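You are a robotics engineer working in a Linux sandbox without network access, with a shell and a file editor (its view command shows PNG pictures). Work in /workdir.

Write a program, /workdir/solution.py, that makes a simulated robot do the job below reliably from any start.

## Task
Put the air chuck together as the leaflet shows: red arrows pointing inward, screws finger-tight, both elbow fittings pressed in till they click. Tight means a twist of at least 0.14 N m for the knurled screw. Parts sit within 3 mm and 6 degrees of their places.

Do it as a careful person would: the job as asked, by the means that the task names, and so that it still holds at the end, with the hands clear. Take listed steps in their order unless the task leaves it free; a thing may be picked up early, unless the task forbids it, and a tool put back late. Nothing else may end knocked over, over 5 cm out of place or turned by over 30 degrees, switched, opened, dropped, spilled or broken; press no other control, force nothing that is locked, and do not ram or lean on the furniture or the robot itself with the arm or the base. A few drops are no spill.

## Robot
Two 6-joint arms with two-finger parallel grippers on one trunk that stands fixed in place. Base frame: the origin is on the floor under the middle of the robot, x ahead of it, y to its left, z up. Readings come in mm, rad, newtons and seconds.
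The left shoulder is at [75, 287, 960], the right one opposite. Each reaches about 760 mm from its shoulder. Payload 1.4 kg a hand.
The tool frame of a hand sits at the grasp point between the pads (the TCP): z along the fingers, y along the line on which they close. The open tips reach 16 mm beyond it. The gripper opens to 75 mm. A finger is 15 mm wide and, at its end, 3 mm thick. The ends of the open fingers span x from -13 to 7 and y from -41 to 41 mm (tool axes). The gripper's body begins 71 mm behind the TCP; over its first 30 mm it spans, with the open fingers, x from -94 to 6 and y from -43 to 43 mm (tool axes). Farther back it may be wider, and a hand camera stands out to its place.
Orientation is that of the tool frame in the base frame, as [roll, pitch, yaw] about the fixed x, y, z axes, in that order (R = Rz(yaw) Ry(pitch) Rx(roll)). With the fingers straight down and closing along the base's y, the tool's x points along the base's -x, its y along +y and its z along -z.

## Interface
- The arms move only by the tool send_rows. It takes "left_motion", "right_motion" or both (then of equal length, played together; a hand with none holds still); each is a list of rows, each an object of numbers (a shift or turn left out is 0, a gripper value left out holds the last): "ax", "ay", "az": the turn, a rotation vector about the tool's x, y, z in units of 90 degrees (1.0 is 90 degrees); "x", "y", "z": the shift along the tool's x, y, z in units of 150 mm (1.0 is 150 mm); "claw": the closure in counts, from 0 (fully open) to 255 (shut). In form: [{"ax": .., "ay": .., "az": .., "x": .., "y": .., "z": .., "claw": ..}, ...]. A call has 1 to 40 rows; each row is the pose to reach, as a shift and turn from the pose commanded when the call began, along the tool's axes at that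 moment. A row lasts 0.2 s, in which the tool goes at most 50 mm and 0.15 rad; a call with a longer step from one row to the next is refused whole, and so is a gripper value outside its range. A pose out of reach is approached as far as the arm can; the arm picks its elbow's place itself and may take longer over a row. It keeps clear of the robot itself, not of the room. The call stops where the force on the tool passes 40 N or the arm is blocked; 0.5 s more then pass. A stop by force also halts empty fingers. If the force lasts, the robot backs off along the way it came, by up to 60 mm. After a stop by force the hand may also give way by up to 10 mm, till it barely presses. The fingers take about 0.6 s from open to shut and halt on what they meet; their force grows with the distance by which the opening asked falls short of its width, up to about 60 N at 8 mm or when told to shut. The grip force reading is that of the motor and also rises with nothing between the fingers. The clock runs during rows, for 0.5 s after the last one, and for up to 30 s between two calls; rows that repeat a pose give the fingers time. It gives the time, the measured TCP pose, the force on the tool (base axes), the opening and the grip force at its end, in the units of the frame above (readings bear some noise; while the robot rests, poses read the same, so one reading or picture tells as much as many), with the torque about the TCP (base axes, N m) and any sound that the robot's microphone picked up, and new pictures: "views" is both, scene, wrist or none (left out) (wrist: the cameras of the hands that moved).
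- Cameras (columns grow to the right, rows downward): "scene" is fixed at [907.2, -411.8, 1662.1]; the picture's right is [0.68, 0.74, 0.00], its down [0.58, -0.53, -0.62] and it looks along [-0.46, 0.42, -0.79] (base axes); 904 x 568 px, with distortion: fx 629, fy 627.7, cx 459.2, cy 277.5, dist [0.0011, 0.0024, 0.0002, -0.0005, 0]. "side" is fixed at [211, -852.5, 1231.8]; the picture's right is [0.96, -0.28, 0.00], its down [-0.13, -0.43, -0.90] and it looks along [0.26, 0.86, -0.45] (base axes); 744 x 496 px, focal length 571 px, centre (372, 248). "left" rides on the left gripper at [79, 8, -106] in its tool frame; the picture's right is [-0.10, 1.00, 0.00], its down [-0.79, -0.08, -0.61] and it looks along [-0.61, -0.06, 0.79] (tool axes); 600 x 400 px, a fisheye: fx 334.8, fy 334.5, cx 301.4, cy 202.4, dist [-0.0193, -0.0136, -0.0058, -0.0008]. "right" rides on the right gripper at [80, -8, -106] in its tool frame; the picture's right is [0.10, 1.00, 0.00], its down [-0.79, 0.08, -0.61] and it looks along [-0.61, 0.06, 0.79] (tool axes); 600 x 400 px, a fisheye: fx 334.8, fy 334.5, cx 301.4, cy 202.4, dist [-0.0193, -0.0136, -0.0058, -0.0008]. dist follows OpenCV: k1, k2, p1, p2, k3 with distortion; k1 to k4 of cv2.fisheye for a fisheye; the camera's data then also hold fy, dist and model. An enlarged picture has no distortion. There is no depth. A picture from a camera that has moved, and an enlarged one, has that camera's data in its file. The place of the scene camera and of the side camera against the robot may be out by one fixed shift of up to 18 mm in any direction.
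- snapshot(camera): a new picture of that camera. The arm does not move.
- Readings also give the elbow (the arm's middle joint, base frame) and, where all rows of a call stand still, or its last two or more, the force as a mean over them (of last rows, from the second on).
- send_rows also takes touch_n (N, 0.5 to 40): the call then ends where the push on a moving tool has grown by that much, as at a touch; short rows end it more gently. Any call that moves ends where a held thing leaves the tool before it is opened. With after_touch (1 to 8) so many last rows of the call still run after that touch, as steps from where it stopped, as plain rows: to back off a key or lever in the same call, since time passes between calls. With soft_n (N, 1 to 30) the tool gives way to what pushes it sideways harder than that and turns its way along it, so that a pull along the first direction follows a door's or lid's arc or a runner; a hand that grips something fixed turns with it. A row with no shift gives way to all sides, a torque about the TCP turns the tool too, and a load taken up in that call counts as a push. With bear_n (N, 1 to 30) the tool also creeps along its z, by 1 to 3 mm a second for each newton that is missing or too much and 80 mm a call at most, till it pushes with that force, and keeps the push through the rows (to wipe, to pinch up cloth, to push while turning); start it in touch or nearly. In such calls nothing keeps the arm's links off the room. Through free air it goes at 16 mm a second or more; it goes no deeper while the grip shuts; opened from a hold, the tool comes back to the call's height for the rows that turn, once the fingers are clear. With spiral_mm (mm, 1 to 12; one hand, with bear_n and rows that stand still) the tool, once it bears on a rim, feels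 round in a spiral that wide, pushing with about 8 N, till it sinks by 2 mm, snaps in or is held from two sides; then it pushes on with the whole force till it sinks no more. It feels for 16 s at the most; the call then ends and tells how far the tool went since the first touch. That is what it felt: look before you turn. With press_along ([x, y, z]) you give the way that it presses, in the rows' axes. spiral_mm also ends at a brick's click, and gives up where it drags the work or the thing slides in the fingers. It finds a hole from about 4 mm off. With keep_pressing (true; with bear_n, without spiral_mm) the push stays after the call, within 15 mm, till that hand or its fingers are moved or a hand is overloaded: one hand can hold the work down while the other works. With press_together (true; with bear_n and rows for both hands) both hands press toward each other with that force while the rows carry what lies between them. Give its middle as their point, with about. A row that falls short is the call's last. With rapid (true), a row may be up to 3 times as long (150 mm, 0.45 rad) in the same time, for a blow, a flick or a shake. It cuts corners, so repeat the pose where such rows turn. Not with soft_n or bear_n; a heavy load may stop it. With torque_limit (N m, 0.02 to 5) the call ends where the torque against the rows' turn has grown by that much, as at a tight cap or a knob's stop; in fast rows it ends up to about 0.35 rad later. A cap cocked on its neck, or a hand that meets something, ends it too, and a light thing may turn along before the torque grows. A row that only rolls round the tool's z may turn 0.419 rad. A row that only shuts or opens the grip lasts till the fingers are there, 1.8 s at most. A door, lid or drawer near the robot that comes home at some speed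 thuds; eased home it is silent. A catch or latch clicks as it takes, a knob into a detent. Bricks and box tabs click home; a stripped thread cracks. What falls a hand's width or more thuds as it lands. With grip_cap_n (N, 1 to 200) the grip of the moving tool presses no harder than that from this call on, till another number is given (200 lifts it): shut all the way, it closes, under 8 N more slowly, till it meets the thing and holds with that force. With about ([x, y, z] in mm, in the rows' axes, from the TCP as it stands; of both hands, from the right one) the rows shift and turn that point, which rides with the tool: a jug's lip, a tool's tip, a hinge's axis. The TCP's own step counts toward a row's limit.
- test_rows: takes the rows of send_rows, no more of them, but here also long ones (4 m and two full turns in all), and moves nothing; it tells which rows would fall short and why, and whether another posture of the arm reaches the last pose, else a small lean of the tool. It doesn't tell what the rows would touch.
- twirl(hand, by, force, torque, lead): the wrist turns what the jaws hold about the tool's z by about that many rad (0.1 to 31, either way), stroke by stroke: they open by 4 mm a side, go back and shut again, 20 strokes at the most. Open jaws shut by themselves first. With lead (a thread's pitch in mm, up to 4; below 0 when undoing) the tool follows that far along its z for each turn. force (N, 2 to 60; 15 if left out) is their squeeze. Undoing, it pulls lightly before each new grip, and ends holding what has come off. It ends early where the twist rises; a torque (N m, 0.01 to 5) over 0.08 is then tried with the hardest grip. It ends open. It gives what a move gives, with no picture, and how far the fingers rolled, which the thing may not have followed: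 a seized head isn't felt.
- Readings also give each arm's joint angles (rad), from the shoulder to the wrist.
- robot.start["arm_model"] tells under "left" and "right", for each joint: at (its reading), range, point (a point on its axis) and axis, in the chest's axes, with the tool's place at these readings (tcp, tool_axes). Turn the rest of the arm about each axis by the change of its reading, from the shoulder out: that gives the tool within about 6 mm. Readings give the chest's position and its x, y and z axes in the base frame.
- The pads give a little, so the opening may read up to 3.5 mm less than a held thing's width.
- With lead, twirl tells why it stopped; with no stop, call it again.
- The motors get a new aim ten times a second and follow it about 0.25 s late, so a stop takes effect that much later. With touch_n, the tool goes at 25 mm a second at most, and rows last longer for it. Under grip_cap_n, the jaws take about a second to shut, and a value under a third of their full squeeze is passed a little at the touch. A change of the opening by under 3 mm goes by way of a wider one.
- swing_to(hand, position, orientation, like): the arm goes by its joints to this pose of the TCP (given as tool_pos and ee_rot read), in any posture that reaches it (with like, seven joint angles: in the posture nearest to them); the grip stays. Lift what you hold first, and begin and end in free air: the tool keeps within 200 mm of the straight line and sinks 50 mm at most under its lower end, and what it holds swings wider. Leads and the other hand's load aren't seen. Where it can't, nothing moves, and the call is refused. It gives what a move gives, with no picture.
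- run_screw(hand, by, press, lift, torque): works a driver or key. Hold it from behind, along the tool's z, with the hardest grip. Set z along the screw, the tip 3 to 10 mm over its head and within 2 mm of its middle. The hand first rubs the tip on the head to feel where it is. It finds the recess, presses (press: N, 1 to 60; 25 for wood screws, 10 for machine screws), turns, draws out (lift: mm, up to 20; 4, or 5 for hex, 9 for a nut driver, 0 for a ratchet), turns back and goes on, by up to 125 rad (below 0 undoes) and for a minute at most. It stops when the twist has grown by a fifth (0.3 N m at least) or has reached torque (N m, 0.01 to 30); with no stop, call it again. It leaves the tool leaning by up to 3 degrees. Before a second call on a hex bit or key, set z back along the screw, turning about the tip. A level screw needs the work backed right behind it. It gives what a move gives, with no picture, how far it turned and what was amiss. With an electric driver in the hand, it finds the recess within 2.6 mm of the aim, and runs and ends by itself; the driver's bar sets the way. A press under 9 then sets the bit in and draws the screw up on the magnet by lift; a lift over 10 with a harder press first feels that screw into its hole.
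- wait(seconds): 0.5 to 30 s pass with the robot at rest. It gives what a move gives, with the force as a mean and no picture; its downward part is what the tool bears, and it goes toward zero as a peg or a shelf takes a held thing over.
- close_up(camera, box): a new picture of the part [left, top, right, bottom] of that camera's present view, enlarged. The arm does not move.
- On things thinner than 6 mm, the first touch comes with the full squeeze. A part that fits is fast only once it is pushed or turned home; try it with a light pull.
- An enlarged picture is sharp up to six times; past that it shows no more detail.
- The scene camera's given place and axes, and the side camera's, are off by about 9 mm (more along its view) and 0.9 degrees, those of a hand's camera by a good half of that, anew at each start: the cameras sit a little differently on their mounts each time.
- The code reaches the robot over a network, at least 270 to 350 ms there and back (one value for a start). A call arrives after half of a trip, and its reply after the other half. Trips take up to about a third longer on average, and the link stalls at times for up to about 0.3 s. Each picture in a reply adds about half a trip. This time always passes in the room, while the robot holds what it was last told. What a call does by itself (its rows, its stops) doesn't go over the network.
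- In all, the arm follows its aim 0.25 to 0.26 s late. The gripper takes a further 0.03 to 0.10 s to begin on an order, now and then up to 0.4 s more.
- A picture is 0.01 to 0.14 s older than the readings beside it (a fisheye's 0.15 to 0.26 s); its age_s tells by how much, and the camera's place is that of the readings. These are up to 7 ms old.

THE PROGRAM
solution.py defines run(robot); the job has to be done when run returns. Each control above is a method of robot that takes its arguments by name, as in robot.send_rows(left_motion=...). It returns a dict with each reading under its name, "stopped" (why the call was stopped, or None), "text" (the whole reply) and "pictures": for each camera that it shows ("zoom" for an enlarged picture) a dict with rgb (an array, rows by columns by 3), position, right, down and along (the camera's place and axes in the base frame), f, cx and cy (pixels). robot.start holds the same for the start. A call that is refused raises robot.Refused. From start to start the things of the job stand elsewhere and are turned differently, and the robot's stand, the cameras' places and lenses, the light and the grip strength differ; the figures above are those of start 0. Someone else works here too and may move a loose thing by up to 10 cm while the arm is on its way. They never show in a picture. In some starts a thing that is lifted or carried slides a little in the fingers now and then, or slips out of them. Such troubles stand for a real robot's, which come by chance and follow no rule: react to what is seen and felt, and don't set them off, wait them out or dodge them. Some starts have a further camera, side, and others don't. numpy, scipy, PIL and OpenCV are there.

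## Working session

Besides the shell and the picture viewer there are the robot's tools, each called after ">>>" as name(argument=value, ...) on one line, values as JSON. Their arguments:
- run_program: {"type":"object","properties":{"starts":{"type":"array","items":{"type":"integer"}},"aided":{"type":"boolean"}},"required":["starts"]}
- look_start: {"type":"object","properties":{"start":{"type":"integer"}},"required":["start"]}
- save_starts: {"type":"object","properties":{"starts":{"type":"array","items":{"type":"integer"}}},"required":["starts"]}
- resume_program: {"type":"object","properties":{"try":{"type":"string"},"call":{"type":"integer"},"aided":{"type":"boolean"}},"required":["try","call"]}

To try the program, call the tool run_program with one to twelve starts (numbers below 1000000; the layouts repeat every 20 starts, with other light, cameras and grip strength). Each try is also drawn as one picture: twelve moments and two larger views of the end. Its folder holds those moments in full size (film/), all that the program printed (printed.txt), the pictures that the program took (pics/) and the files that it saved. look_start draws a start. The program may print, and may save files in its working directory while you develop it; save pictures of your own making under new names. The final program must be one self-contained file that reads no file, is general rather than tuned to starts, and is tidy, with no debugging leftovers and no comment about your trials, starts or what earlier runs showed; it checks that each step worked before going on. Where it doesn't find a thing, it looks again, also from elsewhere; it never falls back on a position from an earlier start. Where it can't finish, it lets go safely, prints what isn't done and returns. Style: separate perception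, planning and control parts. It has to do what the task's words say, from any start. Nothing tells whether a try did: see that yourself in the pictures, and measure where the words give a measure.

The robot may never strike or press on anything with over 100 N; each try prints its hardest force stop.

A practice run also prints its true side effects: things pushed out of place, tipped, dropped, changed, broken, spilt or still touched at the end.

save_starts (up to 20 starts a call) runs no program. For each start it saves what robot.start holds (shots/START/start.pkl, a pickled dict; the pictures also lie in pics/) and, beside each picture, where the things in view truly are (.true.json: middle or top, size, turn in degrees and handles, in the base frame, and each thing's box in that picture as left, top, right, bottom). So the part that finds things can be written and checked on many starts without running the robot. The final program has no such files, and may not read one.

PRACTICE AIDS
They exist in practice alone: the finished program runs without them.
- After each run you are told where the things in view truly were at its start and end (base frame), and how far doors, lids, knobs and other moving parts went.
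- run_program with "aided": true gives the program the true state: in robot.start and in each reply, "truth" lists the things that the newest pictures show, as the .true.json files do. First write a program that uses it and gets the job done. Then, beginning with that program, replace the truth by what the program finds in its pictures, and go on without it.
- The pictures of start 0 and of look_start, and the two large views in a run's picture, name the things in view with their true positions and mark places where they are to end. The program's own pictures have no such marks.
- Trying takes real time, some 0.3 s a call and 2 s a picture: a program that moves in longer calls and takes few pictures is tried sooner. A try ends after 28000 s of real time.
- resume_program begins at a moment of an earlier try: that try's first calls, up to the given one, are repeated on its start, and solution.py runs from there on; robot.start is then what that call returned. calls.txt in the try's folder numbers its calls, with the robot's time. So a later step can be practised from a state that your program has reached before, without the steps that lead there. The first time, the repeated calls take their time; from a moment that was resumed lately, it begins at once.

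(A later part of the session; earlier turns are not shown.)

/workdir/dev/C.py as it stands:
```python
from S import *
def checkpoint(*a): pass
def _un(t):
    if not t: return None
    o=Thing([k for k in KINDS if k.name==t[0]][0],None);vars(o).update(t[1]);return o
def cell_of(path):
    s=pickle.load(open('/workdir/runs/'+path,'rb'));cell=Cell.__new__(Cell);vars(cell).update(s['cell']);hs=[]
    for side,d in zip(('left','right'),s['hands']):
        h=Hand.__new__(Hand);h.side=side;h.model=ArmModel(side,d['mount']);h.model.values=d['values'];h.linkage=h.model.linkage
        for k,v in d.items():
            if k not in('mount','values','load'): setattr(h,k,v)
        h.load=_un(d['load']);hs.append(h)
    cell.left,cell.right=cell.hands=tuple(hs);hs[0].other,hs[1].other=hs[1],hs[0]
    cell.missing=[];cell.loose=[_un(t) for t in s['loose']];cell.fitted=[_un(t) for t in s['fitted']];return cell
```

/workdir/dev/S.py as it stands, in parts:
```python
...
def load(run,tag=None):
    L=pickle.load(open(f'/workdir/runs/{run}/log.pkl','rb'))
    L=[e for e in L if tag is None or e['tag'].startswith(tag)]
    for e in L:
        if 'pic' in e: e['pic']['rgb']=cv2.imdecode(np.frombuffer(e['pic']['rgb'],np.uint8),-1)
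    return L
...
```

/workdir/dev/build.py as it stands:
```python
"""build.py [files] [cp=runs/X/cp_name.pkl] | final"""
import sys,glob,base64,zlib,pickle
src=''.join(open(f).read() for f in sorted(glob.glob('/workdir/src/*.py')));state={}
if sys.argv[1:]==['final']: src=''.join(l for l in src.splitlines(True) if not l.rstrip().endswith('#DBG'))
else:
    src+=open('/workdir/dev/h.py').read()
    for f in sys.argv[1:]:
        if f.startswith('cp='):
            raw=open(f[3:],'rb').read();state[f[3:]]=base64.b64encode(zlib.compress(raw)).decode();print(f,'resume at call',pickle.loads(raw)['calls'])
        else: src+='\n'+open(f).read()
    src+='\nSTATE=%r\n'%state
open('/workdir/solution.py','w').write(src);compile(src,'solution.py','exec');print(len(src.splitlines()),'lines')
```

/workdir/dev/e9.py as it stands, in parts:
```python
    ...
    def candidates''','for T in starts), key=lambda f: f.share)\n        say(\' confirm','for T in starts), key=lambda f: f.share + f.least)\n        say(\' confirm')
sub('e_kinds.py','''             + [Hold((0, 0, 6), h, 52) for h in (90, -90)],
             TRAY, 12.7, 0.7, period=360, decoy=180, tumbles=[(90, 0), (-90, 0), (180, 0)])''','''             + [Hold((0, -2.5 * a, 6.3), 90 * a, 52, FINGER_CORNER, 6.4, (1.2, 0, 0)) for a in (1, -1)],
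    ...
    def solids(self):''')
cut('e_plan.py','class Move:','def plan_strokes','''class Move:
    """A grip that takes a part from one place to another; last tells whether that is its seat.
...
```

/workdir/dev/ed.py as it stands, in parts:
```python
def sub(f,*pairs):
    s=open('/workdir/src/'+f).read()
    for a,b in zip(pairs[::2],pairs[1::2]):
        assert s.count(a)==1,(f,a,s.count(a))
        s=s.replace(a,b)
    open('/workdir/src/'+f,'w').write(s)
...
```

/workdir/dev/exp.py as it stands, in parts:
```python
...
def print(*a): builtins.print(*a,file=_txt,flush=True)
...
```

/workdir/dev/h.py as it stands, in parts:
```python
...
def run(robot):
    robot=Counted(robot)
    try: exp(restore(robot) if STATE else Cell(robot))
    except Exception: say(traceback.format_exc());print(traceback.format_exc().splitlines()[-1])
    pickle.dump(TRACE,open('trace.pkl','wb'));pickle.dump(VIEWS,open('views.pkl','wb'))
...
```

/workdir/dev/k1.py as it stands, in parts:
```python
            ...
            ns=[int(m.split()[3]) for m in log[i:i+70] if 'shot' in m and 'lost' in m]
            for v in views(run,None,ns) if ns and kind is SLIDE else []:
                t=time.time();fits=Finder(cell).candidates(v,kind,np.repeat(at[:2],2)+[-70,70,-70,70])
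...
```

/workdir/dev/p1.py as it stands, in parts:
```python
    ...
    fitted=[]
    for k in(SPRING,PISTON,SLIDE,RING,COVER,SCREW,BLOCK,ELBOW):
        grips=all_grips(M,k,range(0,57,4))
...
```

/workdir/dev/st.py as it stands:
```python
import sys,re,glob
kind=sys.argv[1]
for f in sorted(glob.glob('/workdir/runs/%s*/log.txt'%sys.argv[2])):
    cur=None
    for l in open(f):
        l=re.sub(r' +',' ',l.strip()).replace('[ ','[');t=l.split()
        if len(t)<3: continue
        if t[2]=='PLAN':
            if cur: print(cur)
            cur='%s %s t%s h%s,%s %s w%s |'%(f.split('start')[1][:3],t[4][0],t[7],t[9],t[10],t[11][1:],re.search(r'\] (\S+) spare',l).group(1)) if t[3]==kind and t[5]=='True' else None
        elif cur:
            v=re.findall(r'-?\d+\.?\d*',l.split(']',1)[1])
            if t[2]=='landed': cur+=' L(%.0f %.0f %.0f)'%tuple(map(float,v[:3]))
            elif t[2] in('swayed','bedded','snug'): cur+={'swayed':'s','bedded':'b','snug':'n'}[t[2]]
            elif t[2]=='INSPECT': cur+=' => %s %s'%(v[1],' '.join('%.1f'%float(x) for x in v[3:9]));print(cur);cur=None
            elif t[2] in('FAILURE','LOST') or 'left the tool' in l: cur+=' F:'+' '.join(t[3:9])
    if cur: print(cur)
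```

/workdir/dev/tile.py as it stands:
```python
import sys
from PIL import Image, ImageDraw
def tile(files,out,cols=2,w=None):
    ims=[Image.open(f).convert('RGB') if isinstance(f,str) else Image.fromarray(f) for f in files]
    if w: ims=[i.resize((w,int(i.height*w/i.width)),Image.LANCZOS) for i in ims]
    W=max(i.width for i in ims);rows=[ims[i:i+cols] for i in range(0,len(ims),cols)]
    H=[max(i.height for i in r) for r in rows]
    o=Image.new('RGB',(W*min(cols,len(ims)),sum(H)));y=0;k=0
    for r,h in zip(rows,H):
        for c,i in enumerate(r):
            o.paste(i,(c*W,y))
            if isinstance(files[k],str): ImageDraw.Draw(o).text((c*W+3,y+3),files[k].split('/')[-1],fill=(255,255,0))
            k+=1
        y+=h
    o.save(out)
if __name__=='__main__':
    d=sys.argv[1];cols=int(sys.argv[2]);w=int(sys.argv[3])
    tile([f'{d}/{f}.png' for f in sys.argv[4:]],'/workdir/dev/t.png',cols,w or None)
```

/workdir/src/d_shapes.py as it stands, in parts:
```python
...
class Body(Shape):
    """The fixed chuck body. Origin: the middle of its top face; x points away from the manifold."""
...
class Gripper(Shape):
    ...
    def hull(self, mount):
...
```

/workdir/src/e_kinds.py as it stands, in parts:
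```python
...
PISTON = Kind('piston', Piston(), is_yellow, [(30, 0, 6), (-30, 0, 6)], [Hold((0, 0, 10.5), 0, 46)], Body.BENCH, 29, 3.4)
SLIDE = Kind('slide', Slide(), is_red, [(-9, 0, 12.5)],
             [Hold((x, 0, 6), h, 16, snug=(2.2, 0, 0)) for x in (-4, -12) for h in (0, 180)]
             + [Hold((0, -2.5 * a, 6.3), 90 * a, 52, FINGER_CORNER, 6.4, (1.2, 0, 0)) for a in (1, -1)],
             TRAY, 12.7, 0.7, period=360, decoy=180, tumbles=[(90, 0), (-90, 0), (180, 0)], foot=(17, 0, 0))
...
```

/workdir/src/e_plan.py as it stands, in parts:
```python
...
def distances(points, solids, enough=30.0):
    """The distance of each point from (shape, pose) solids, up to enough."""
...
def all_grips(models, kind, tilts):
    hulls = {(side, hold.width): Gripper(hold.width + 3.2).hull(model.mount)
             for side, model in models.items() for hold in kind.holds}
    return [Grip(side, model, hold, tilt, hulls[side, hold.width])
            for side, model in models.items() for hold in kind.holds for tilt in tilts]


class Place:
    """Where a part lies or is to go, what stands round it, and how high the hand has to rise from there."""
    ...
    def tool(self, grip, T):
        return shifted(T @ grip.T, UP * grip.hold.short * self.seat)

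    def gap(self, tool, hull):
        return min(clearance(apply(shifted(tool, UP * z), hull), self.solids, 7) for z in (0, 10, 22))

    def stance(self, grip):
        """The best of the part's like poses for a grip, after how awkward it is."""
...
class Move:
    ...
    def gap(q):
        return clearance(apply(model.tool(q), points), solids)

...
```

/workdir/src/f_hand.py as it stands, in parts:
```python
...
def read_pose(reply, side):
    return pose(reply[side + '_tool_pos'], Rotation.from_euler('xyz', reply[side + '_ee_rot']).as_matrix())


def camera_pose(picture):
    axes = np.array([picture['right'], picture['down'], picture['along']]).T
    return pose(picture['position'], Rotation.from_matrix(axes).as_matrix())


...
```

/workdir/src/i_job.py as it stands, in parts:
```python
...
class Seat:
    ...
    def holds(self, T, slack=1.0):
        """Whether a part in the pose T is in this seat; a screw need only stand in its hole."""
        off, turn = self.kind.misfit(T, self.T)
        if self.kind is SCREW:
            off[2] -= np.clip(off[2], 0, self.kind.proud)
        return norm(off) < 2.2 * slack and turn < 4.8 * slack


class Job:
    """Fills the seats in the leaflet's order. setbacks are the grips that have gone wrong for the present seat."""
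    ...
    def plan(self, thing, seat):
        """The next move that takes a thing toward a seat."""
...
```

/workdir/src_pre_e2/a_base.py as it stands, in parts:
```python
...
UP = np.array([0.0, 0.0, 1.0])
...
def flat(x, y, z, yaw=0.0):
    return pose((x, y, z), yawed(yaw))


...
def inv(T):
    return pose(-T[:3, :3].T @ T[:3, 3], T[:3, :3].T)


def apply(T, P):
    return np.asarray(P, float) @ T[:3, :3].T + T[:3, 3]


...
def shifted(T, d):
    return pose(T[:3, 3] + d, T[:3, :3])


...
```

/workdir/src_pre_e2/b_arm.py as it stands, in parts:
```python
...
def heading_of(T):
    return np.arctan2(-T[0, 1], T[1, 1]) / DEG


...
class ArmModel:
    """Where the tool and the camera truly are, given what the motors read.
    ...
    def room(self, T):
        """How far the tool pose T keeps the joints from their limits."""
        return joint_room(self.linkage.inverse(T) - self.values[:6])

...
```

```bash
cd /workdir/dev && cat > p2.py <<'E'
from S import *
st=pickle.load(open('/workdir/shots/0/start.pkl','rb'))
M={s:ArmModel(s,inv(read_pose(st,s))@camera_pose(st['pictures'][s])) for s in('left','right')}
B=flat(564,1,804);near=[(Body(),B),(PISTON.shape,B@flat(0,0,-29))]
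for g in [flat(0,41.3,-12.7,90),flat(0,-41.3,-12.7,-90)]:
    P=Place(SLIDE,B@g,near,26.7,True)
    for gr in all_grips(M,SLIDE,range(0,57,4)):
        c,T=P.stance(gr)
        if np.isfinite(c):
            tool=P.tool(gr,T);print(g[1,3],gr.side,gr.hold.point,gr.hold.heading,gr.tilt,'cost %.2f own %.2f gap %.1f room %.2f hd %.0f'%(c,gr.cost,P.gap(tool,gr.hull),gr.model.room(tool),heading_of(tool)))
    near.append((SLIDE.shape,B@g))
E
timeout 300 python p2.py; python st.py slide 023 | head -50
```

```text
41.3 left [-4.  0.  6.] 180 40 cost 2.53 own 0.87 gap 0.3 room 0.06 hd -90
41.3 left [-12.   0.   6.] 180 44 cost 0.71 own 0.89 gap 4.8 room 0.13 hd -90
41.3 left [-12.   0.   6.] 180 48 cost 0.71 own 0.92 gap 3.6 room 0.21 hd -90
41.3 left [-12.   0.   6.] 180 52 cost 0.94 own 0.95 gap 2.4 room 0.29 hd -90
41.3 left [-12.   0.   6.] 180 56 cost 1.48 own 0.97 gap 1.2 room 0.35 hd -90
41.3 right [-4.  0.  6.] 0 52 cost 0.71 own 0.95 gap 5.8 room 0.08 hd 90
41.3 right [-4.  0.  6.] 0 56 cost 0.46 own 0.97 gap 6.3 room 0.19 hd 90
41.3 right [-12.   0.   6.] 0 52 cost 0.64 own 0.95 gap 5.6 room 0.12 hd 90
41.3 right [-12.   0.   6.] 0 56 cost 0.48 own 0.97 gap 5.3 room 0.22 hd 90
-41.3 left [-4.  0.  6.] 0 52 cost 0.69 own 0.95 gap 5.8 room 0.09 hd -90
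-41.3 left [-4.  0.  6.] 0 56 cost 0.45 own 0.97 gap 6.3 room 0.20 hd -90
-41.3 left [-12.   0.   6.] 0 52 cost 0.62 own 0.95 gap 5.6 room 0.13 hd -90
-41.3 left [-12.   0.   6.] 0 56 cost 0.47 own 0.97 gap 5.3 room 0.23 hd -90
-41.3 right [-12.   0.   6.] 180 44 cost 0.72 own 0.89 gap 4.8 room 0.12 hd 90
-41.3 right [-12.   0.   6.] 180 48 cost 0.72 own 0.92 gap 3.6 room 0.21 hd 90
-41.3 right [-12.   0.   6.] 180 52 cost 0.95 own 0.95 gap 2.4 room 0.28 hd 90
-41.3 right [-12.   0.   6.] 180 56 cost 1.49 own 0.97 gap 1.2 room 0.35 hd 90
100 l t40 h-90,-89 -12. w16 | L(-1 -2 6)sss L(0 -1 -0)sss L(-1 0 -0)sb => 274 -0.1 -0.7 0.8 -0.7 -0.4
100 l t48 h5,-89 -12. w16 | L(-0 -0 0)sb => 269 0.3 -0.7 1.2 -0.6 0.3
101 r t48 h-0,90 -12. w16 | L(0 -1 -1)sss L(1 1 3)ssbbb => 227 1.0 -0.2 -0.2 1.1 -2.7
101 l t48 h10,-90 -12. w16 | L(0 -1 0)ssbbb => 278 -0.2 -1.0 2.5 -0.8 2.2
102 r t48 h-0,90 -12. w16 | L(2 -1 0)sss L(0 1 -1)ssbb => 251 -0.4 -1.7 -1.0 -1.9 -0.5
102 l t48 h7,-90 -12. w16 | F:['stopped in row 9 (left hand): F:stopped in row 9 (left hand): F:slide [439.55 284.68 791.4 ] [-116.79
102 l t48 h3,-90 -12. w16 | L(2 -2 -0)sss L(5 -11 -2)sss L(13 -10 2)ssbbb F:the chuck is not recognised
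102 l t48 h3,-90 -12. w16 | L(-1 -1 -8)sb => 207 -0.6 -0.7 0.7 -0.3 2.3
103 r t48 h-0,87 -12. w16 | L(-0 0 -0)sb => 295 0.3 -0.7 0.9 -0.8 0.0
103 r t40 h45,87 -12. w16 | F:['stopped in row 10 (right hand): F:stopped in row 10 (right hand): F:slide [445.63 1.95 842.46] [-125.98 17.91 F:no loose slide is found F:no grip takes the ring to
104 r t48 h-0,90 -12. w16 | L(-1 -2 1)sss L(0 -2 4)sssbb => 284 0.2 -0.7 1.0 -2.3 0.8
104 l t48 h-3,-90 -12. w16 | L(1 0 2)sss L(4 1 1)sss L(1 2 4)sss L(1 -1 1)sss L(2 5 13)sss L(-0 -0 -4)sb => 264 -0.7 -0.4 0.8 -0.6 2.3
105 l t40 h-90,-90 -12. w16 | L(0 -3 -0)sss L(-1 -1 4)sb => 256 0.1 -0.8 0.3 -0.7 -1.0
105 l t48 h3,-90 -12. w16 | L(-3 -1 -4)sbbb => 216 -0.5 -0.8 1.1 -0.4 1.6
106 r t48 h-0,90 -12. w16 | L(-1 -2 2)sss L(0 1 -3)sb => 206 0.6 -0.8 0.1 -1.1 -2.0
106 l t48 h-6,-90 -12. w16 | L(4 -5 -0)sss L(14 -14 2)sss F:the chuck is not recognised
106 l t48 h-5,-90 -12. w16 | L(-1 1 3)sbbb => 264 -0.8 -0.3 0.3 -0.1 2.1
107 l t44 h-90,-90 -12. w16 | L(-1 -0 1)sss L(0 -1 3)sss L(5 1 -0)ssbbb => 272 -0.1 -0.8 0.1 -0.7 -0.6
107 l t48 h4,-90 -12. w16 | L(2 -0 0)sss L(3 5 10)sssbbb => 269 -1.1 -0.6 -0.2 -0.2 2.5
108 r t48 h-0,89 -12. w16 | L(1 -0 1)sssbbb => 227 -0.2 -0.8 -0.6 -0.8 0.1
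108 l t52 h9,-91 -12. w16 | L(1 -4 0)ssbbb => 254 -0.8 -1.0 -1.0 -1.0 2.0
109 l t40 h-90,-89 -12. w16 | L(-1 -1 1)sssb => 273 -0.1 -0.8 0.5 -0.7 -0.7
109 l t48 h11,-89 -12. w16 | L(-3 -1 -4)sbbb => 270 -0.8 -0.1 0.8 0.2 2.1
110 l t44 h30,-90 -12. w16 | L(-0 0 -1)sb => 248 0.5 -0.7 0.6 -1.3 -0.3
110 l t48 h11,-90 -12. w16 | L(16 -10 1)sss L(17 -14 2)sss F:the chuck is not recognised
110 l t48 h6,-90 -12. w16 | L(-2 -0 -2)sbbb => 269 -0.9 -0.9 -0.1 -0.8 2.6
111 r t44 h-0,90 -12. w16 | L(1 -0 -3)sbbb F:stopped in row 10 (right hand):
111 l t48 h10,-90 -12. w16 | L(0 1 -1)sssbbb L(1 1 4)sbb => 278 -0.2 -0.9 0.4 -0.9 0.4
```

```bash
cd /workdir/dev && cat > p3.py <<'E'
from S import *
st=pickle.load(open('/workdir/shots/0/start.pkl','rb'))
M={s:ArmModel(s,inv(read_pose(st,s))@camera_pose(st['pictures'][s])) for s in('left','right')}
B=flat(564,1,804);near=[(Body(),B),(PISTON.shape,B@flat(0,0,-29))]
for g in [flat(0,41.3,-12.7,90),flat(0,-41.3,-12.7,-90)]:
    P=Place(SLIDE,B@g,near,26.7,True)
    for gr in all_grips(M,SLIDE,range(20,49,4)):
        if gr.hold.width<20: continue
        tool=P.tool(gr,P.poses[0])
        if abs(heading_of(tool))>90: continue
        H=apply(tool,gr.hull);d=distances(H,near);k=d.argmin()
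        print(g[1,3],gr.side,gr.hold.point,gr.hold.heading,gr.tilt,'gap %.1f room %.2f hd %.0f'%(P.gap(tool,gr.hull),gr.model.room(tool),heading_of(tool)),gr.hull[k],apply(inv(B),H[k]))
    near.append((SLIDE.shape,B@g))
E
timeout 300 python p3.py
```

```text
41.3 left [0.  2.5 6.3] -90 20 gap -0.0 room -0.42 hd -0 [ 7.  27.6 16. ] [-2.5 68.9 -0. ]
41.3 left [0.  2.5 6.3] -90 24 gap -0.0 room 0.04 hd -0 [ 7.  27.6 16. ] [-2.5 68.9 -0. ]
41.3 left [0.  2.5 6.3] -90 28 gap -0.0 room 0.26 hd -0 [ 7.  27.6 16. ] [-2.5 68.9 -0. ]
41.3 left [0.  2.5 6.3] -90 32 gap 0.0 room 0.43 hd -0 [ 7.  27.6 16. ] [-2.5 68.9  0. ]
41.3 left [0.  2.5 6.3] -90 36 gap -0.0 room 0.57 hd -0 [ 7.  27.6 16. ] [-2.5 68.9 -0. ]
41.3 left [0.  2.5 6.3] -90 40 gap -0.0 room 0.69 hd -0 [ 7.  27.6 16. ] [-2.5 68.9 -0. ]
41.3 left [0.  2.5 6.3] -90 44 gap 0.0 room 0.79 hd -0 [ 7.  27.6 16. ] [-2.5 68.9  0. ]
41.3 left [0.  2.5 6.3] -90 48 gap 0.0 room 0.89 hd -0 [ 7.  27.6 16. ] [-2.5 68.9  0. ]
41.3 right [0.  2.5 6.3] -90 20 gap -0.0 room -0.42 hd -0 [ 7.  27.6 16. ] [-2.5 68.9 -0. ]
41.3 right [0.  2.5 6.3] -90 24 gap -0.0 room -0.42 hd -0 [ 7.  27.6 16. ] [-2.5 68.9 -0. ]
41.3 right [0.  2.5 6.3] -90 28 gap -0.0 room -0.42 hd -0 [ 7.  27.6 16. ] [-2.5 68.9 -0. ]
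41.3 right [0.  2.5 6.3] -90 32 gap 0.0 room -0.42 hd -0 [ 7.  27.6 16. ] [-2.5 68.9  0. ]
41.3 right [0.  2.5 6.3] -90 36 gap -0.0 room 0.01 hd -0 [ 7.  27.6 16. ] [-2.5 68.9 -0. ]
41.3 right [0.  2.5 6.3] -90 40 gap -0.0 room 0.22 hd -0 [ 7.  27.6 16. ] [-2.5 68.9 -0. ]
41.3 right [0.  2.5 6.3] -90 44 gap 0.0 room 0.37 hd -0 [ 7.  27.6 16. ] [-2.5 68.9  0. ]
41.3 right [0.  2.5 6.3] -90 48 gap 0.0 room 0.50 hd -0 [ 7.  27.6 16. ] [-2.5 68.9  0. ]
-41.3 left [ 0.  -2.5  6.3] 90 20 gap -0.0 room -0.42 hd -0 [  7.  -27.6  16. ] [ -2.5 -68.9  -0. ]
-41.3 left [ 0.  -2.5  6.3] 90 24 gap -0.0 room -0.42 hd -0 [  7.  -27.6  16. ] [ -2.5 -68.9  -0. ]
-41.3 left [ 0.  -2.5  6.3] 90 28 gap -0.0 room -0.42 hd -0 [  7.  -27.6  16. ] [ -2.5 -68.9  -0. ]
-41.3 left [ 0.  -2.5  6.3] 90 32 gap 0.0 room -0.42 hd -0 [  7.  -27.6  16. ] [ -2.5 -68.9   0. ]
-41.3 left [ 0.  -2.5  6.3] 90 36 gap -0.0 room 0.03 hd -0 [  7.  -27.6  16. ] [ -2.5 -68.9  -0. ]
-41.3 left [ 0.  -2.5  6.3] 90 40 gap -0.0 room 0.23 hd -0 [  7.  -27.6  16. ] [ -2.5 -68.9  -0. ]
-41.3 left [ 0.  -2.5  6.3] 90 44 gap 0.0 room 0.39 hd -0 [  7.  -27.6  16. ] [ -2.5 -68.9   0. ]
-41.3 left [ 0.  -2.5  6.3] 90 48 gap 0.0 room 0.51 hd -0 [  7.  -27.6  16. ] [ -2.5 -68.9   0. ]
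-41.3 right [ 0.  -2.5  6.3] 90 20 gap -0.0 room -0.42 hd -0 [  7.  -27.6  16. ] [ -2.5 -68.9  -0. ]
-41.3 right [ 0.  -2.5  6.3] 90 24 gap -0.0 room 0.02 hd -0 [  7.  -27.6  16. ] [ -2.5 -68.9  -0. ]
-41.3 right [ 0.  -2.5  6.3] 90 28 gap -0.0 room 0.25 hd -0 [  7.  -27.6  16. ] [ -2.5 -68.9  -0. ]
-41.3 right [ 0.  -2.5  6.3] 90 32 gap 0.0 room 0.42 hd -0 [  7.  -27.6  16. ] [ -2.5 -68.9   0. ]
-41.3 right [ 0.  -2.5  6.3] 90 36 gap -0.0 room 0.56 hd -0 [  7.  -27.6  16. ] [ -2.5 -68.9  -0. ]
-41.3 right [ 0.  -2.5  6.3] 90 40 gap -0.0 room 0.68 hd -0 [  7.  -27.6  16. ] [ -2.5 -68.9  -0. ]
-41.3 right [ 0.  -2.5  6.3] 90 44 gap 0.0 room 0.79 hd -0 [  7.  -27.6  16. ] [ -2.5 -68.9   0. ]
-41.3 right [ 0.  -2.5  6.3] 90 48 gap 0.0 room 0.88 hd -0 [  7.  -27.6  16. ] [ -2.5 -68.9   0. ]
```

```bash
cd /workdir/dev && cat > e10.py <<'E'
from ed import *
sub('e_plan.py','''        return shifted(T @ grip.T, UP * grip.hold.short * self.seat)
''','''        """The tool's pose here; where the fingers are meant to end on the chuck, a little above that."""
        return shifted(T @ grip.T, UP * (grip.hold.short + 4) * (self.seat and grip.hold.short > 0))
''')
sub('e_kinds.py','''h, 16, snug=(2.2, 0, 0)) for x''','''h, 16, snug=(2.2, 0, 0), unsure=True) for x''')
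E
python e10.py && sed -i 's/for k in(SPRING,PISTON,SLIDE,RING,COVER,SCREW,BLOCK,ELBOW):/for k in eval(os.environ.get("K","SPRING,PISTON,SLIDE,RING,COVER,SCREW,BLOCK,ELBOW")):/' p1.py && K=PISTON,SLIDE,RING timeout 550 python p1.py 0 1 2 3 4 5 6 7 | grep -v piston
```

```text
route cost 1.31 slide [ 0. 41.] left True tilt 36 hd -86 -0 [0. 2. 6.] 52 spare 7.0 7.0 room 0.60 0.57 1.1s
route cost 2.32 slide [  0. -41.] left False tilt 0 hd -94 -135 [0. 2. 6.] 52 spare 7.0 7.0 room 0.71 0.52 31.9s
route cost 1.27 slide [  0. -41.] right True tilt 36 hd 45 -0 [ 0. -2.  6.] 52 spare 7.0 7.0 room 0.81 0.57 1.9s
route cost 2.37 ring [0. 0.] left True tilt 36 hd -0 -0 [-3. 74.  1.] 5 spare 7.0 7.0 room 0.60 0.70 7.2s
route cost 1.33 slide [ 0. 41.] left True tilt 36 hd -80 -0 [0. 2. 6.] 52 spare 7.0 7.0 room 0.53 0.57 1.0s
route cost 2.30 slide [  0. -41.] left False tilt 0 hd 92 -0 [ 0. -2.  6.] 52 spare 7.0 7.0 room 0.33 0.51 29.8s
route cost 1.19 slide [  0. -41.] right True tilt 36 hd -0 -0 [ 0. -2.  6.] 52 spare 7.0 7.0 room 0.95 0.57 1.3s
route cost 2.37 ring [0. 0.] left True tilt 36 hd 7 -0 [-3. 74.  1.] 5 spare 7.0 7.0 room 0.72 0.70 6.5s
route cost 1.35 slide [ 0. 41.] left True tilt 36 hd -82 -0 [0. 2. 6.] 52 spare 7.0 7.0 room 0.46 0.57 0.9s
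route cost 2.25 slide [  0. -41.] left False tilt 0 hd 90 -0 [ 0. -2.  6.] 52 spare 7.0 7.0 room 0.39 0.51 26.8s
route cost 1.19 slide [  0. -41.] right True tilt 36 hd -0 -0 [ 0. -2.  6.] 52 spare 7.0 7.0 room 0.95 0.57 1.3s
route cost 2.36 ring [0. 0.] left True tilt 36 hd -3 -0 [-3. 74.  1.] 5 spare 7.0 7.0 room 0.70 0.70 6.9s
route cost 1.33 slide [ 0. 41.] left True tilt 36 hd -83 -0 [0. 2. 6.] 52 spare 7.0 7.0 room 0.51 0.57 1.0s
route cost 2.29 slide [  0. -41.] left False tilt 0 hd 89 -0 [ 0. -2.  6.] 52 spare 7.0 7.0 room 0.34 0.51 29.0s
route cost 1.19 slide [  0. -41.] right True tilt 36 hd -0 -0 [ 0. -2.  6.] 52 spare 7.0 7.0 room 0.95 0.57 0.9s
route cost 2.36 ring [0. 0.] left True tilt 36 hd -1 -0 [-3. 74.  1.] 5 spare 7.0 7.0 room 0.74 0.70 4.5s
route cost 1.37 slide [ 0. 41.] left True tilt 36 hd -93 -0 [0. 2. 6.] 52 spare 7.0 7.0 room 0.41 0.57 0.7s
route cost 2.23 slide [  0. -41.] left False tilt 4 hd 79 -0 [ 0. -2.  6.] 52 spare 7.0 7.0 room 0.39 0.62 24.0s
route cost 1.19 slide [  0. -41.] right True tilt 36 hd -0 -0 [ 0. -2.  6.] 52 spare 7.0 7.0 room 0.95 0.57 1.4s
route cost 2.36 ring [0. 0.] left True tilt 32 hd 3 -0 [-3. 74.  1.] 5 spare 7.0 7.0 room 0.72 0.58 7.6s
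route cost 1.35 slide [ 0. 41.] left True tilt 36 hd -86 -0 [0. 2. 6.] 52 spare 7.0 7.0 room 0.46 0.57 0.6s
route cost 2.26 slide [  0. -41.] left False tilt 0 hd 86 -0 [ 0. -2.  6.] 52 spare 7.0 7.0 room 0.38 0.51 18.7s
route cost 1.19 slide [  0. -41.] right True tilt 36 hd -0 -0 [ 0. -2.  6.] 52 spare 7.0 7.0 room 0.95 0.57 0.9s
route cost 2.35 ring [0. 0.] left True tilt 32 hd 2 -0 [-3. 74.  1.] 5 spare 7.0 7.0 room 0.73 0.58 4.8s
route cost 1.39 slide [ 0. 41.] left True tilt 36 hd -96 -0 [0. 2. 6.] 52 spare 7.0 7.0 room 0.38 0.57 0.7s
route cost 2.19 slide [  0. -41.] left True tilt 40 hd 76 -0 [ 0. -2.  6.] 52 spare 7.0 7.0 room 0.03 0.25 0.7s
route cost 2.37 ring [0. 0.] left True tilt 36 hd -1 -0 [-3. 74.  1.] 5 spare 7.0 7.0 room 0.63 0.70 4.9s
route cost 1.33 slide [ 0. 41.] left True tilt 36 hd -86 -0 [0. 2. 6.] 52 spare 7.0 7.0 room 0.53 0.57 1.0s
route cost 2.29 slide [  0. -41.] left False tilt 0 hd 86 -0 [ 0. -2.  6.] 52 spare 7.0 7.0 room 0.33 0.51 28.9s
route cost 1.19 slide [  0. -41.] right True tilt 36 hd -0 -0 [ 0. -2.  6.] 52 spare 7.0 7.0 room 0.95 0.57 0.9s
route cost 2.36 ring [0. 0.] left True tilt 36 hd 1 -0 [-3. 74.  1.] 5 spare 7.0 7.0 room 0.70 0.70 4.5s
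```

```bash
cd /workdir/dev && cat > f2.py <<'E'
from C import *
import S
S._N=dict(calls=0);S.checkpoint=checkpoint
cell=cell_of('025_start125/cp_nogrip236.pkl');J=Job(cell);thing=[t for t in cell.loose if t.astray][0];print(thing.T,thing.ground)
seat=[s for s in J.stages[2] if not any(s.holds(t.T) for t in cell.fitted)][0]
for leg in range(6):
    t=time.time();m=J.plan(thing,seat);print('%.0fs'%(time.time()-t))
    if m.last: break
    thing.T=m.end.T;thing.handed=True;thing.astray=False
E
timeout 550 python f2.py
```

```text
[[ -0.42   0.91   0.01 358.6 ]
 [  0.91   0.42   0.    26.91]
 [ -0.     0.01  -1.   753.18]
 [  0.     0.     0.     1.  ]] 740.6580313848036
route cost 7.51 PLAN slide right False tilt 208 hd 25 120 [0.  2.5 6.3] 52 spare 4.0 7.0 up [ 0.  0. -1.] [-0.  0. -1.] 59s
route cost 6.41 PLAN slide right False tilt 160 hd 120 -0 [0.  2.5 6.3] 52 spare 7.0 7.0 up [-0.  0. -1.] [ 1.  -0.  -0.3] 55s
route cost 3.76 PLAN slide right False tilt 88 hd -0 150 [0.  2.5 6.3] 52 spare 7.0 7.0 up [ 1. -0.  0.] [-0.9  0.5  0. ] 42s
route cost 1.59 PLAN slide right True tilt 58 hd 150 1 [0.  2.5 6.3] 52 spare 7.0 7.0 up [-0.9  0.5  0. ] [-0. -0.  1.] 1s
```

```bash
cd /workdir/dev
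sed -i 's/ if ns and kind is SLIDE else \[\]/ if ns else []/' k1.py && timeout 550 python k1.py 102 108 103 109
```

```text
102 60 slide [439.55 284.68 791.4 ] 2.7s | 0.87 [424. 281. 756.] [0.02 0.1  0.99]
102 61 slide [439.55 284.68 791.4 ] 13.2s | 0.68 [433. 341. 744.] [-0.01 -0.03  1.  ]
102 115 cover [565.18   8.95 826.95] 10.5s | 0.84 [560.  15. 818.] [-0.    0.03  1.  ]
102 116 cover [565.18   8.95 826.95] 8.6s | 0.82 [558.  15. 816.] [-0.    0.03  1.  ]
108 34 slide [440.13 195.4  788.04] 2.4s | 0.84 [435. 197. 761.] [ 0.   -0.03  1.  ]
108 35 slide [440.13 195.4  788.04] 2.4s | 1.01 [437. 198. 764.] [-0.   -0.03  1.  ]
108 71 cover [ 625.35 -153.04  842.67] 8.3s | 0.81 [ 617. -158.  759.] [0.   0.03 1.  ]
108 72 cover [ 625.35 -153.04  842.67] 8.6s | 0.87 [ 618. -157.  757.] [0.   0.03 1.  ]
108 77 cover [ 625.35 -153.04  842.67] 8.1s | 0.79 [ 617. -162.  760.] [0.   0.03 1.  ]
108 78 cover [ 625.35 -153.04  842.67] 9.2s | 0.91 [ 618. -160.  757.] [0.   0.03 1.  ]
108 77 cover [ 629.81 -143.26  845.11] 8.0s | 0.79 [ 617. -162.  760.] [0.   0.03 1.  ]
108 78 cover [ 629.81 -143.26  845.11] 6.6s | 0.91 [ 618. -160.  757.] [0.   0.03 1.  ]
103 49 slide [445.63   1.95 842.46] 1.9s | 0.93 [414.  31. 747.] [-0.02 -0.02  1.  ]
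103 50 slide [445.63   1.95 842.46] 1.3s | 0.99 [415.  32. 747.] [-0.   -0.05  1.  ]
109 26 piston [588.11 430.55 791.44] 1.4s | 0.86 [569. 429. 748.] [ 0.01 -0.01  1.  ]
```

```bash
cd /workdir && cat > dev/x11.py <<'E'
LIMIT=7000
def exp(cell):
    Job(cell).run()
E
python dev/build.py dev/x11.py
```

```text
2656 lines
```

>>> run_program(starts=[140,141,146])

```text
start 140: the program ran to its end; ended at 3097 s after 990 calls; force stops 0; side effects: chuck screw on the floor; picture: runs/026_start140/film.png
truly, at the start (base frame, mm): green spring middle [411.0, 381.0, 768.0], turned -90.0 degrees; green spring middle [411.0, 326.0, 768.0], turned -90.0 degrees; green spring middle [412.0, 271.0, 768.0], turned -90.0 degrees; bronze piston middle [619.0, 408.0, 748.0], turned -96.0 degrees; wedge slide middle [436.0, 212.0, 764.0], turned 4.0 degrees; wedge slide middle [437.0, 160.0, 764.0], turned -4.0 degrees; red seal ring middle [642.0, 214.0, 757.0], turned -100.0 degrees; chuck cover middle [595.0, -257.0, 759.0], turned -101.0 degrees; locating block middle [392.0, -203.0, 769.0], turned 3.0 degrees; locating block middle [392.0, -247.0, 769.0], turned -3.0 degrees; locating block middle [392.0, -291.0, 769.0], turned 3.0 degrees; locating block middle [392.0, -335.0, 770.0], turned -3.0 degrees; knurled screw middle [448.0, -218.0, 761.0], turned -90.0 degrees; knurled screw middle [448.0, -288.0, 761.0], turned -90.0 degrees; knurled screw middle [448.0, -358.0, 761.0], turned -90.0 degrees; knurled screw middle [447.0, -428.0, 761.0], turned -90.0 degrees
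truly, at the end (base frame, mm): green spring middle [550.0, -24.0, 762.0], turned -157.0 degrees; green spring middle [551.0, 24.0, 762.0], turned 2.0 degrees; green spring middle [593.0, -1.0, 762.0], turned -160.0 degrees; bronze piston middle [565.0, -1.0, 781.0], turned -109.0 degrees; wedge slide middle [565.0, -42.0, 795.0], turned -90.0 degrees; wedge slide middle [565.0, 41.0, 795.0], turned 91.0 degrees; red seal ring middle [565.0, 0.0, 799.0], turned -140.0 degrees; chuck cover middle [565.0, 0.0, 807.0], turned -90.0 degrees; locating block middle [392.0, -204.0, 769.0], turned 3.0 degrees; locating block middle [393.0, -248.0, 769.0], turned -3.0 degrees; locating block middle [393.0, -292.0, 769.0], turned 3.0 degrees; locating block middle [393.0, -336.0, 770.0], turned -3.0 degrees; knurled screw middle [607.0, 42.0, 810.0], turned -61.0 degrees; knurled screw middle [607.0, -43.0, 810.0], turned -122.0 degrees; knurled screw middle [523.0, 42.0, 810.0], turned -79.0 degrees; knurled screw middle [26.0, 371.0, 10.0], turned -56.0 degrees
Stopped: no loose screw is found.
Not fitted: screw, block, block, block, block, elbow, elbow.

start 141: the program ran to its end; ended at 2625 s after 870 calls; force stops 0; side effects: none; picture: runs/026_start141/film.png
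truly, at the start (base frame, mm): green spring middle [385.0, 437.0, 768.0], turned -84.0 degrees; green spring middle [391.0, 383.0, 768.0], turned -84.0 degrees; green spring middle [397.0, 328.0, 768.0], turned -84.0 degrees; bronze piston middle [587.0, 424.0, 748.0], turned -84.0 degrees; wedge slide middle [427.0, 271.0, 764.0], turned 10.0 degrees; wedge slide middle [433.0, 219.0, 764.0], turned 2.0 degrees; red seal ring middle [633.0, 262.0, 757.0], turned -93.0 degrees; chuck cover middle [606.0, -246.0, 759.0], turned -91.0 degrees; locating block middle [388.0, -222.0, 769.0], turned 11.0 degrees; locating block middle [394.0, -266.0, 769.0], turned 5.0 degrees; locating block middle [400.0, -310.0, 769.0], turned 11.0 degrees; locating block middle [406.0, -353.0, 770.0], turned 5.0 degrees; knurled screw middle [446.0, -229.0, 761.0], turned -82.0 degrees; knurled screw middle [455.0, -299.0, 761.0], turned -82.0 degrees; knurled screw middle [465.0, -368.0, 761.0], turned -82.0 degrees; knurled screw middle [475.0, -437.0, 761.0], turned -82.0 degrees
truly, at the end (base frame, mm): green spring middle [551.0, -24.0, 762.0], turned -149.0 degrees; green spring middle [552.0, 24.0, 762.0], turned 15.0 degrees; green spring middle [594.0, -1.0, 762.0], turned -32.0 degrees; bronze piston middle [565.0, -1.0, 781.0], turned -94.0 degrees; wedge slide middle [565.0, -40.0, 795.0], turned -90.0 degrees; wedge slide middle [565.0, 39.0, 795.0], turned 90.0 degrees; red seal ring middle [565.0, 0.0, 799.0], turned -126.0 degrees; chuck cover middle [565.0, 0.0, 807.0], turned -90.0 degrees; locating block middle [388.0, -223.0, 769.0], turned 11.0 degrees; locating block middle [395.0, -266.0, 769.0], turned 5.0 degrees; locating block middle [401.0, -310.0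, 769.0], turned 11.0 degrees; locating block middle [407.0, -353.0, 770.0], turned 5.0 degrees; knurled screw middle [607.0, 42.0, 810.0], turned -31.0 degrees; knurled screw middle [607.0, -43.0, 810.0], turned -85.0 degrees; knurled screw middle [523.0, 42.0, 810.0], turned 30.0 degrees; knurled screw middle [476.0, -438.0, 761.0], turned -79.0 degrees
Stopped: no grip takes the screw to its seat.
Not fitted: screw, block, block, block, block, elbow, elbow.

start 146: the program ran to its end; ended at 3260 s after 1123 calls; force stops 0; side effects: none; picture: runs/026_start146/film.png
truly, at the start (base frame, mm): green spring middle [427.0, 385.0, 768.0], turned -100.0 degrees; green spring middle [418.0, 331.0, 768.0], turned -100.0 degrees; green spring middle [408.0, 276.0, 768.0], turned -100.0 degrees; bronze piston middle [675.0, 409.0, 748.0], turned -86.0 degrees; wedge slide middle [422.0, 213.0, 764.0], turned -6.0 degrees; wedge slide middle [413.0, 162.0, 764.0], turned -14.0 degrees; red seal ring middle [637.0, 213.0, 757.0], turned -81.0 degrees; chuck cover middle [611.0, -258.0, 759.0], turned -69.0 degrees; locating block middle [386.0, -159.0, 769.0], turned 8.0 degrees; locating block middle [390.0, -203.0, 769.0], turned 2.0 degrees; locating block middle [394.0, -247.0, 769.0], turned 8.0 degrees; locating block middle [397.0, -291.0, 770.0], turned 2.0 degrees; knurled screw middle [443.0, -170.0, 761.0], turned -85.0 degrees; knurled screw middle [449.0, -239.0, 761.0], turned -85.0 degrees; knurled screw middle [455.0, -309.0, 761.0], turned -85.0 degrees; knurled screw middle [461.0, -379.0, 761.0], turned -85.0 degrees
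truly, at the end (base frame, mm): green spring middle [551.0, -24.0, 762.0], turned -159.0 degrees; green spring middle [550.0, 24.0, 762.0], turned -20.0 degrees; green spring middle [593.0, 0.0, 762.0], turned -175.0 degrees; bronze piston middle [566.0, -1.0, 781.0], turned -85.0 degrees; wedge slide middle [565.0, -41.0, 795.0], turned -90.0 degrees; wedge slide middle [565.0, 41.0, 795.0], turned 90.0 degrees; red seal ring middle [565.0, 0.0, 799.0], turned -121.0 degrees; chuck cover middle [565.0, 0.0, 807.0], turned -90.0 degrees; locating block middle [565.0, -42.0, 818.0], turned -90.0 degrees; locating block middle [607.0, 0.0, 818.0], turned 0.0 degrees; locating block middle [523.0, 0.0, 818.0], turned 1.0 degrees; locating block middle [565.0, 42.0, 818.0], turned -91.0 degrees; knurled screw middle [607.0, 42.0, 810.0], turned -70.0 degrees; knurled screw middle [607.0, -43.0, 810.0], turned -87.0 degrees; knurled screw middle [523.0, 42.0, 810.0], turned -76.0 degrees; knurled screw middle [523.0, -43.0, 810.0], turned -86.0 degrees
The chuck is assembled.
```

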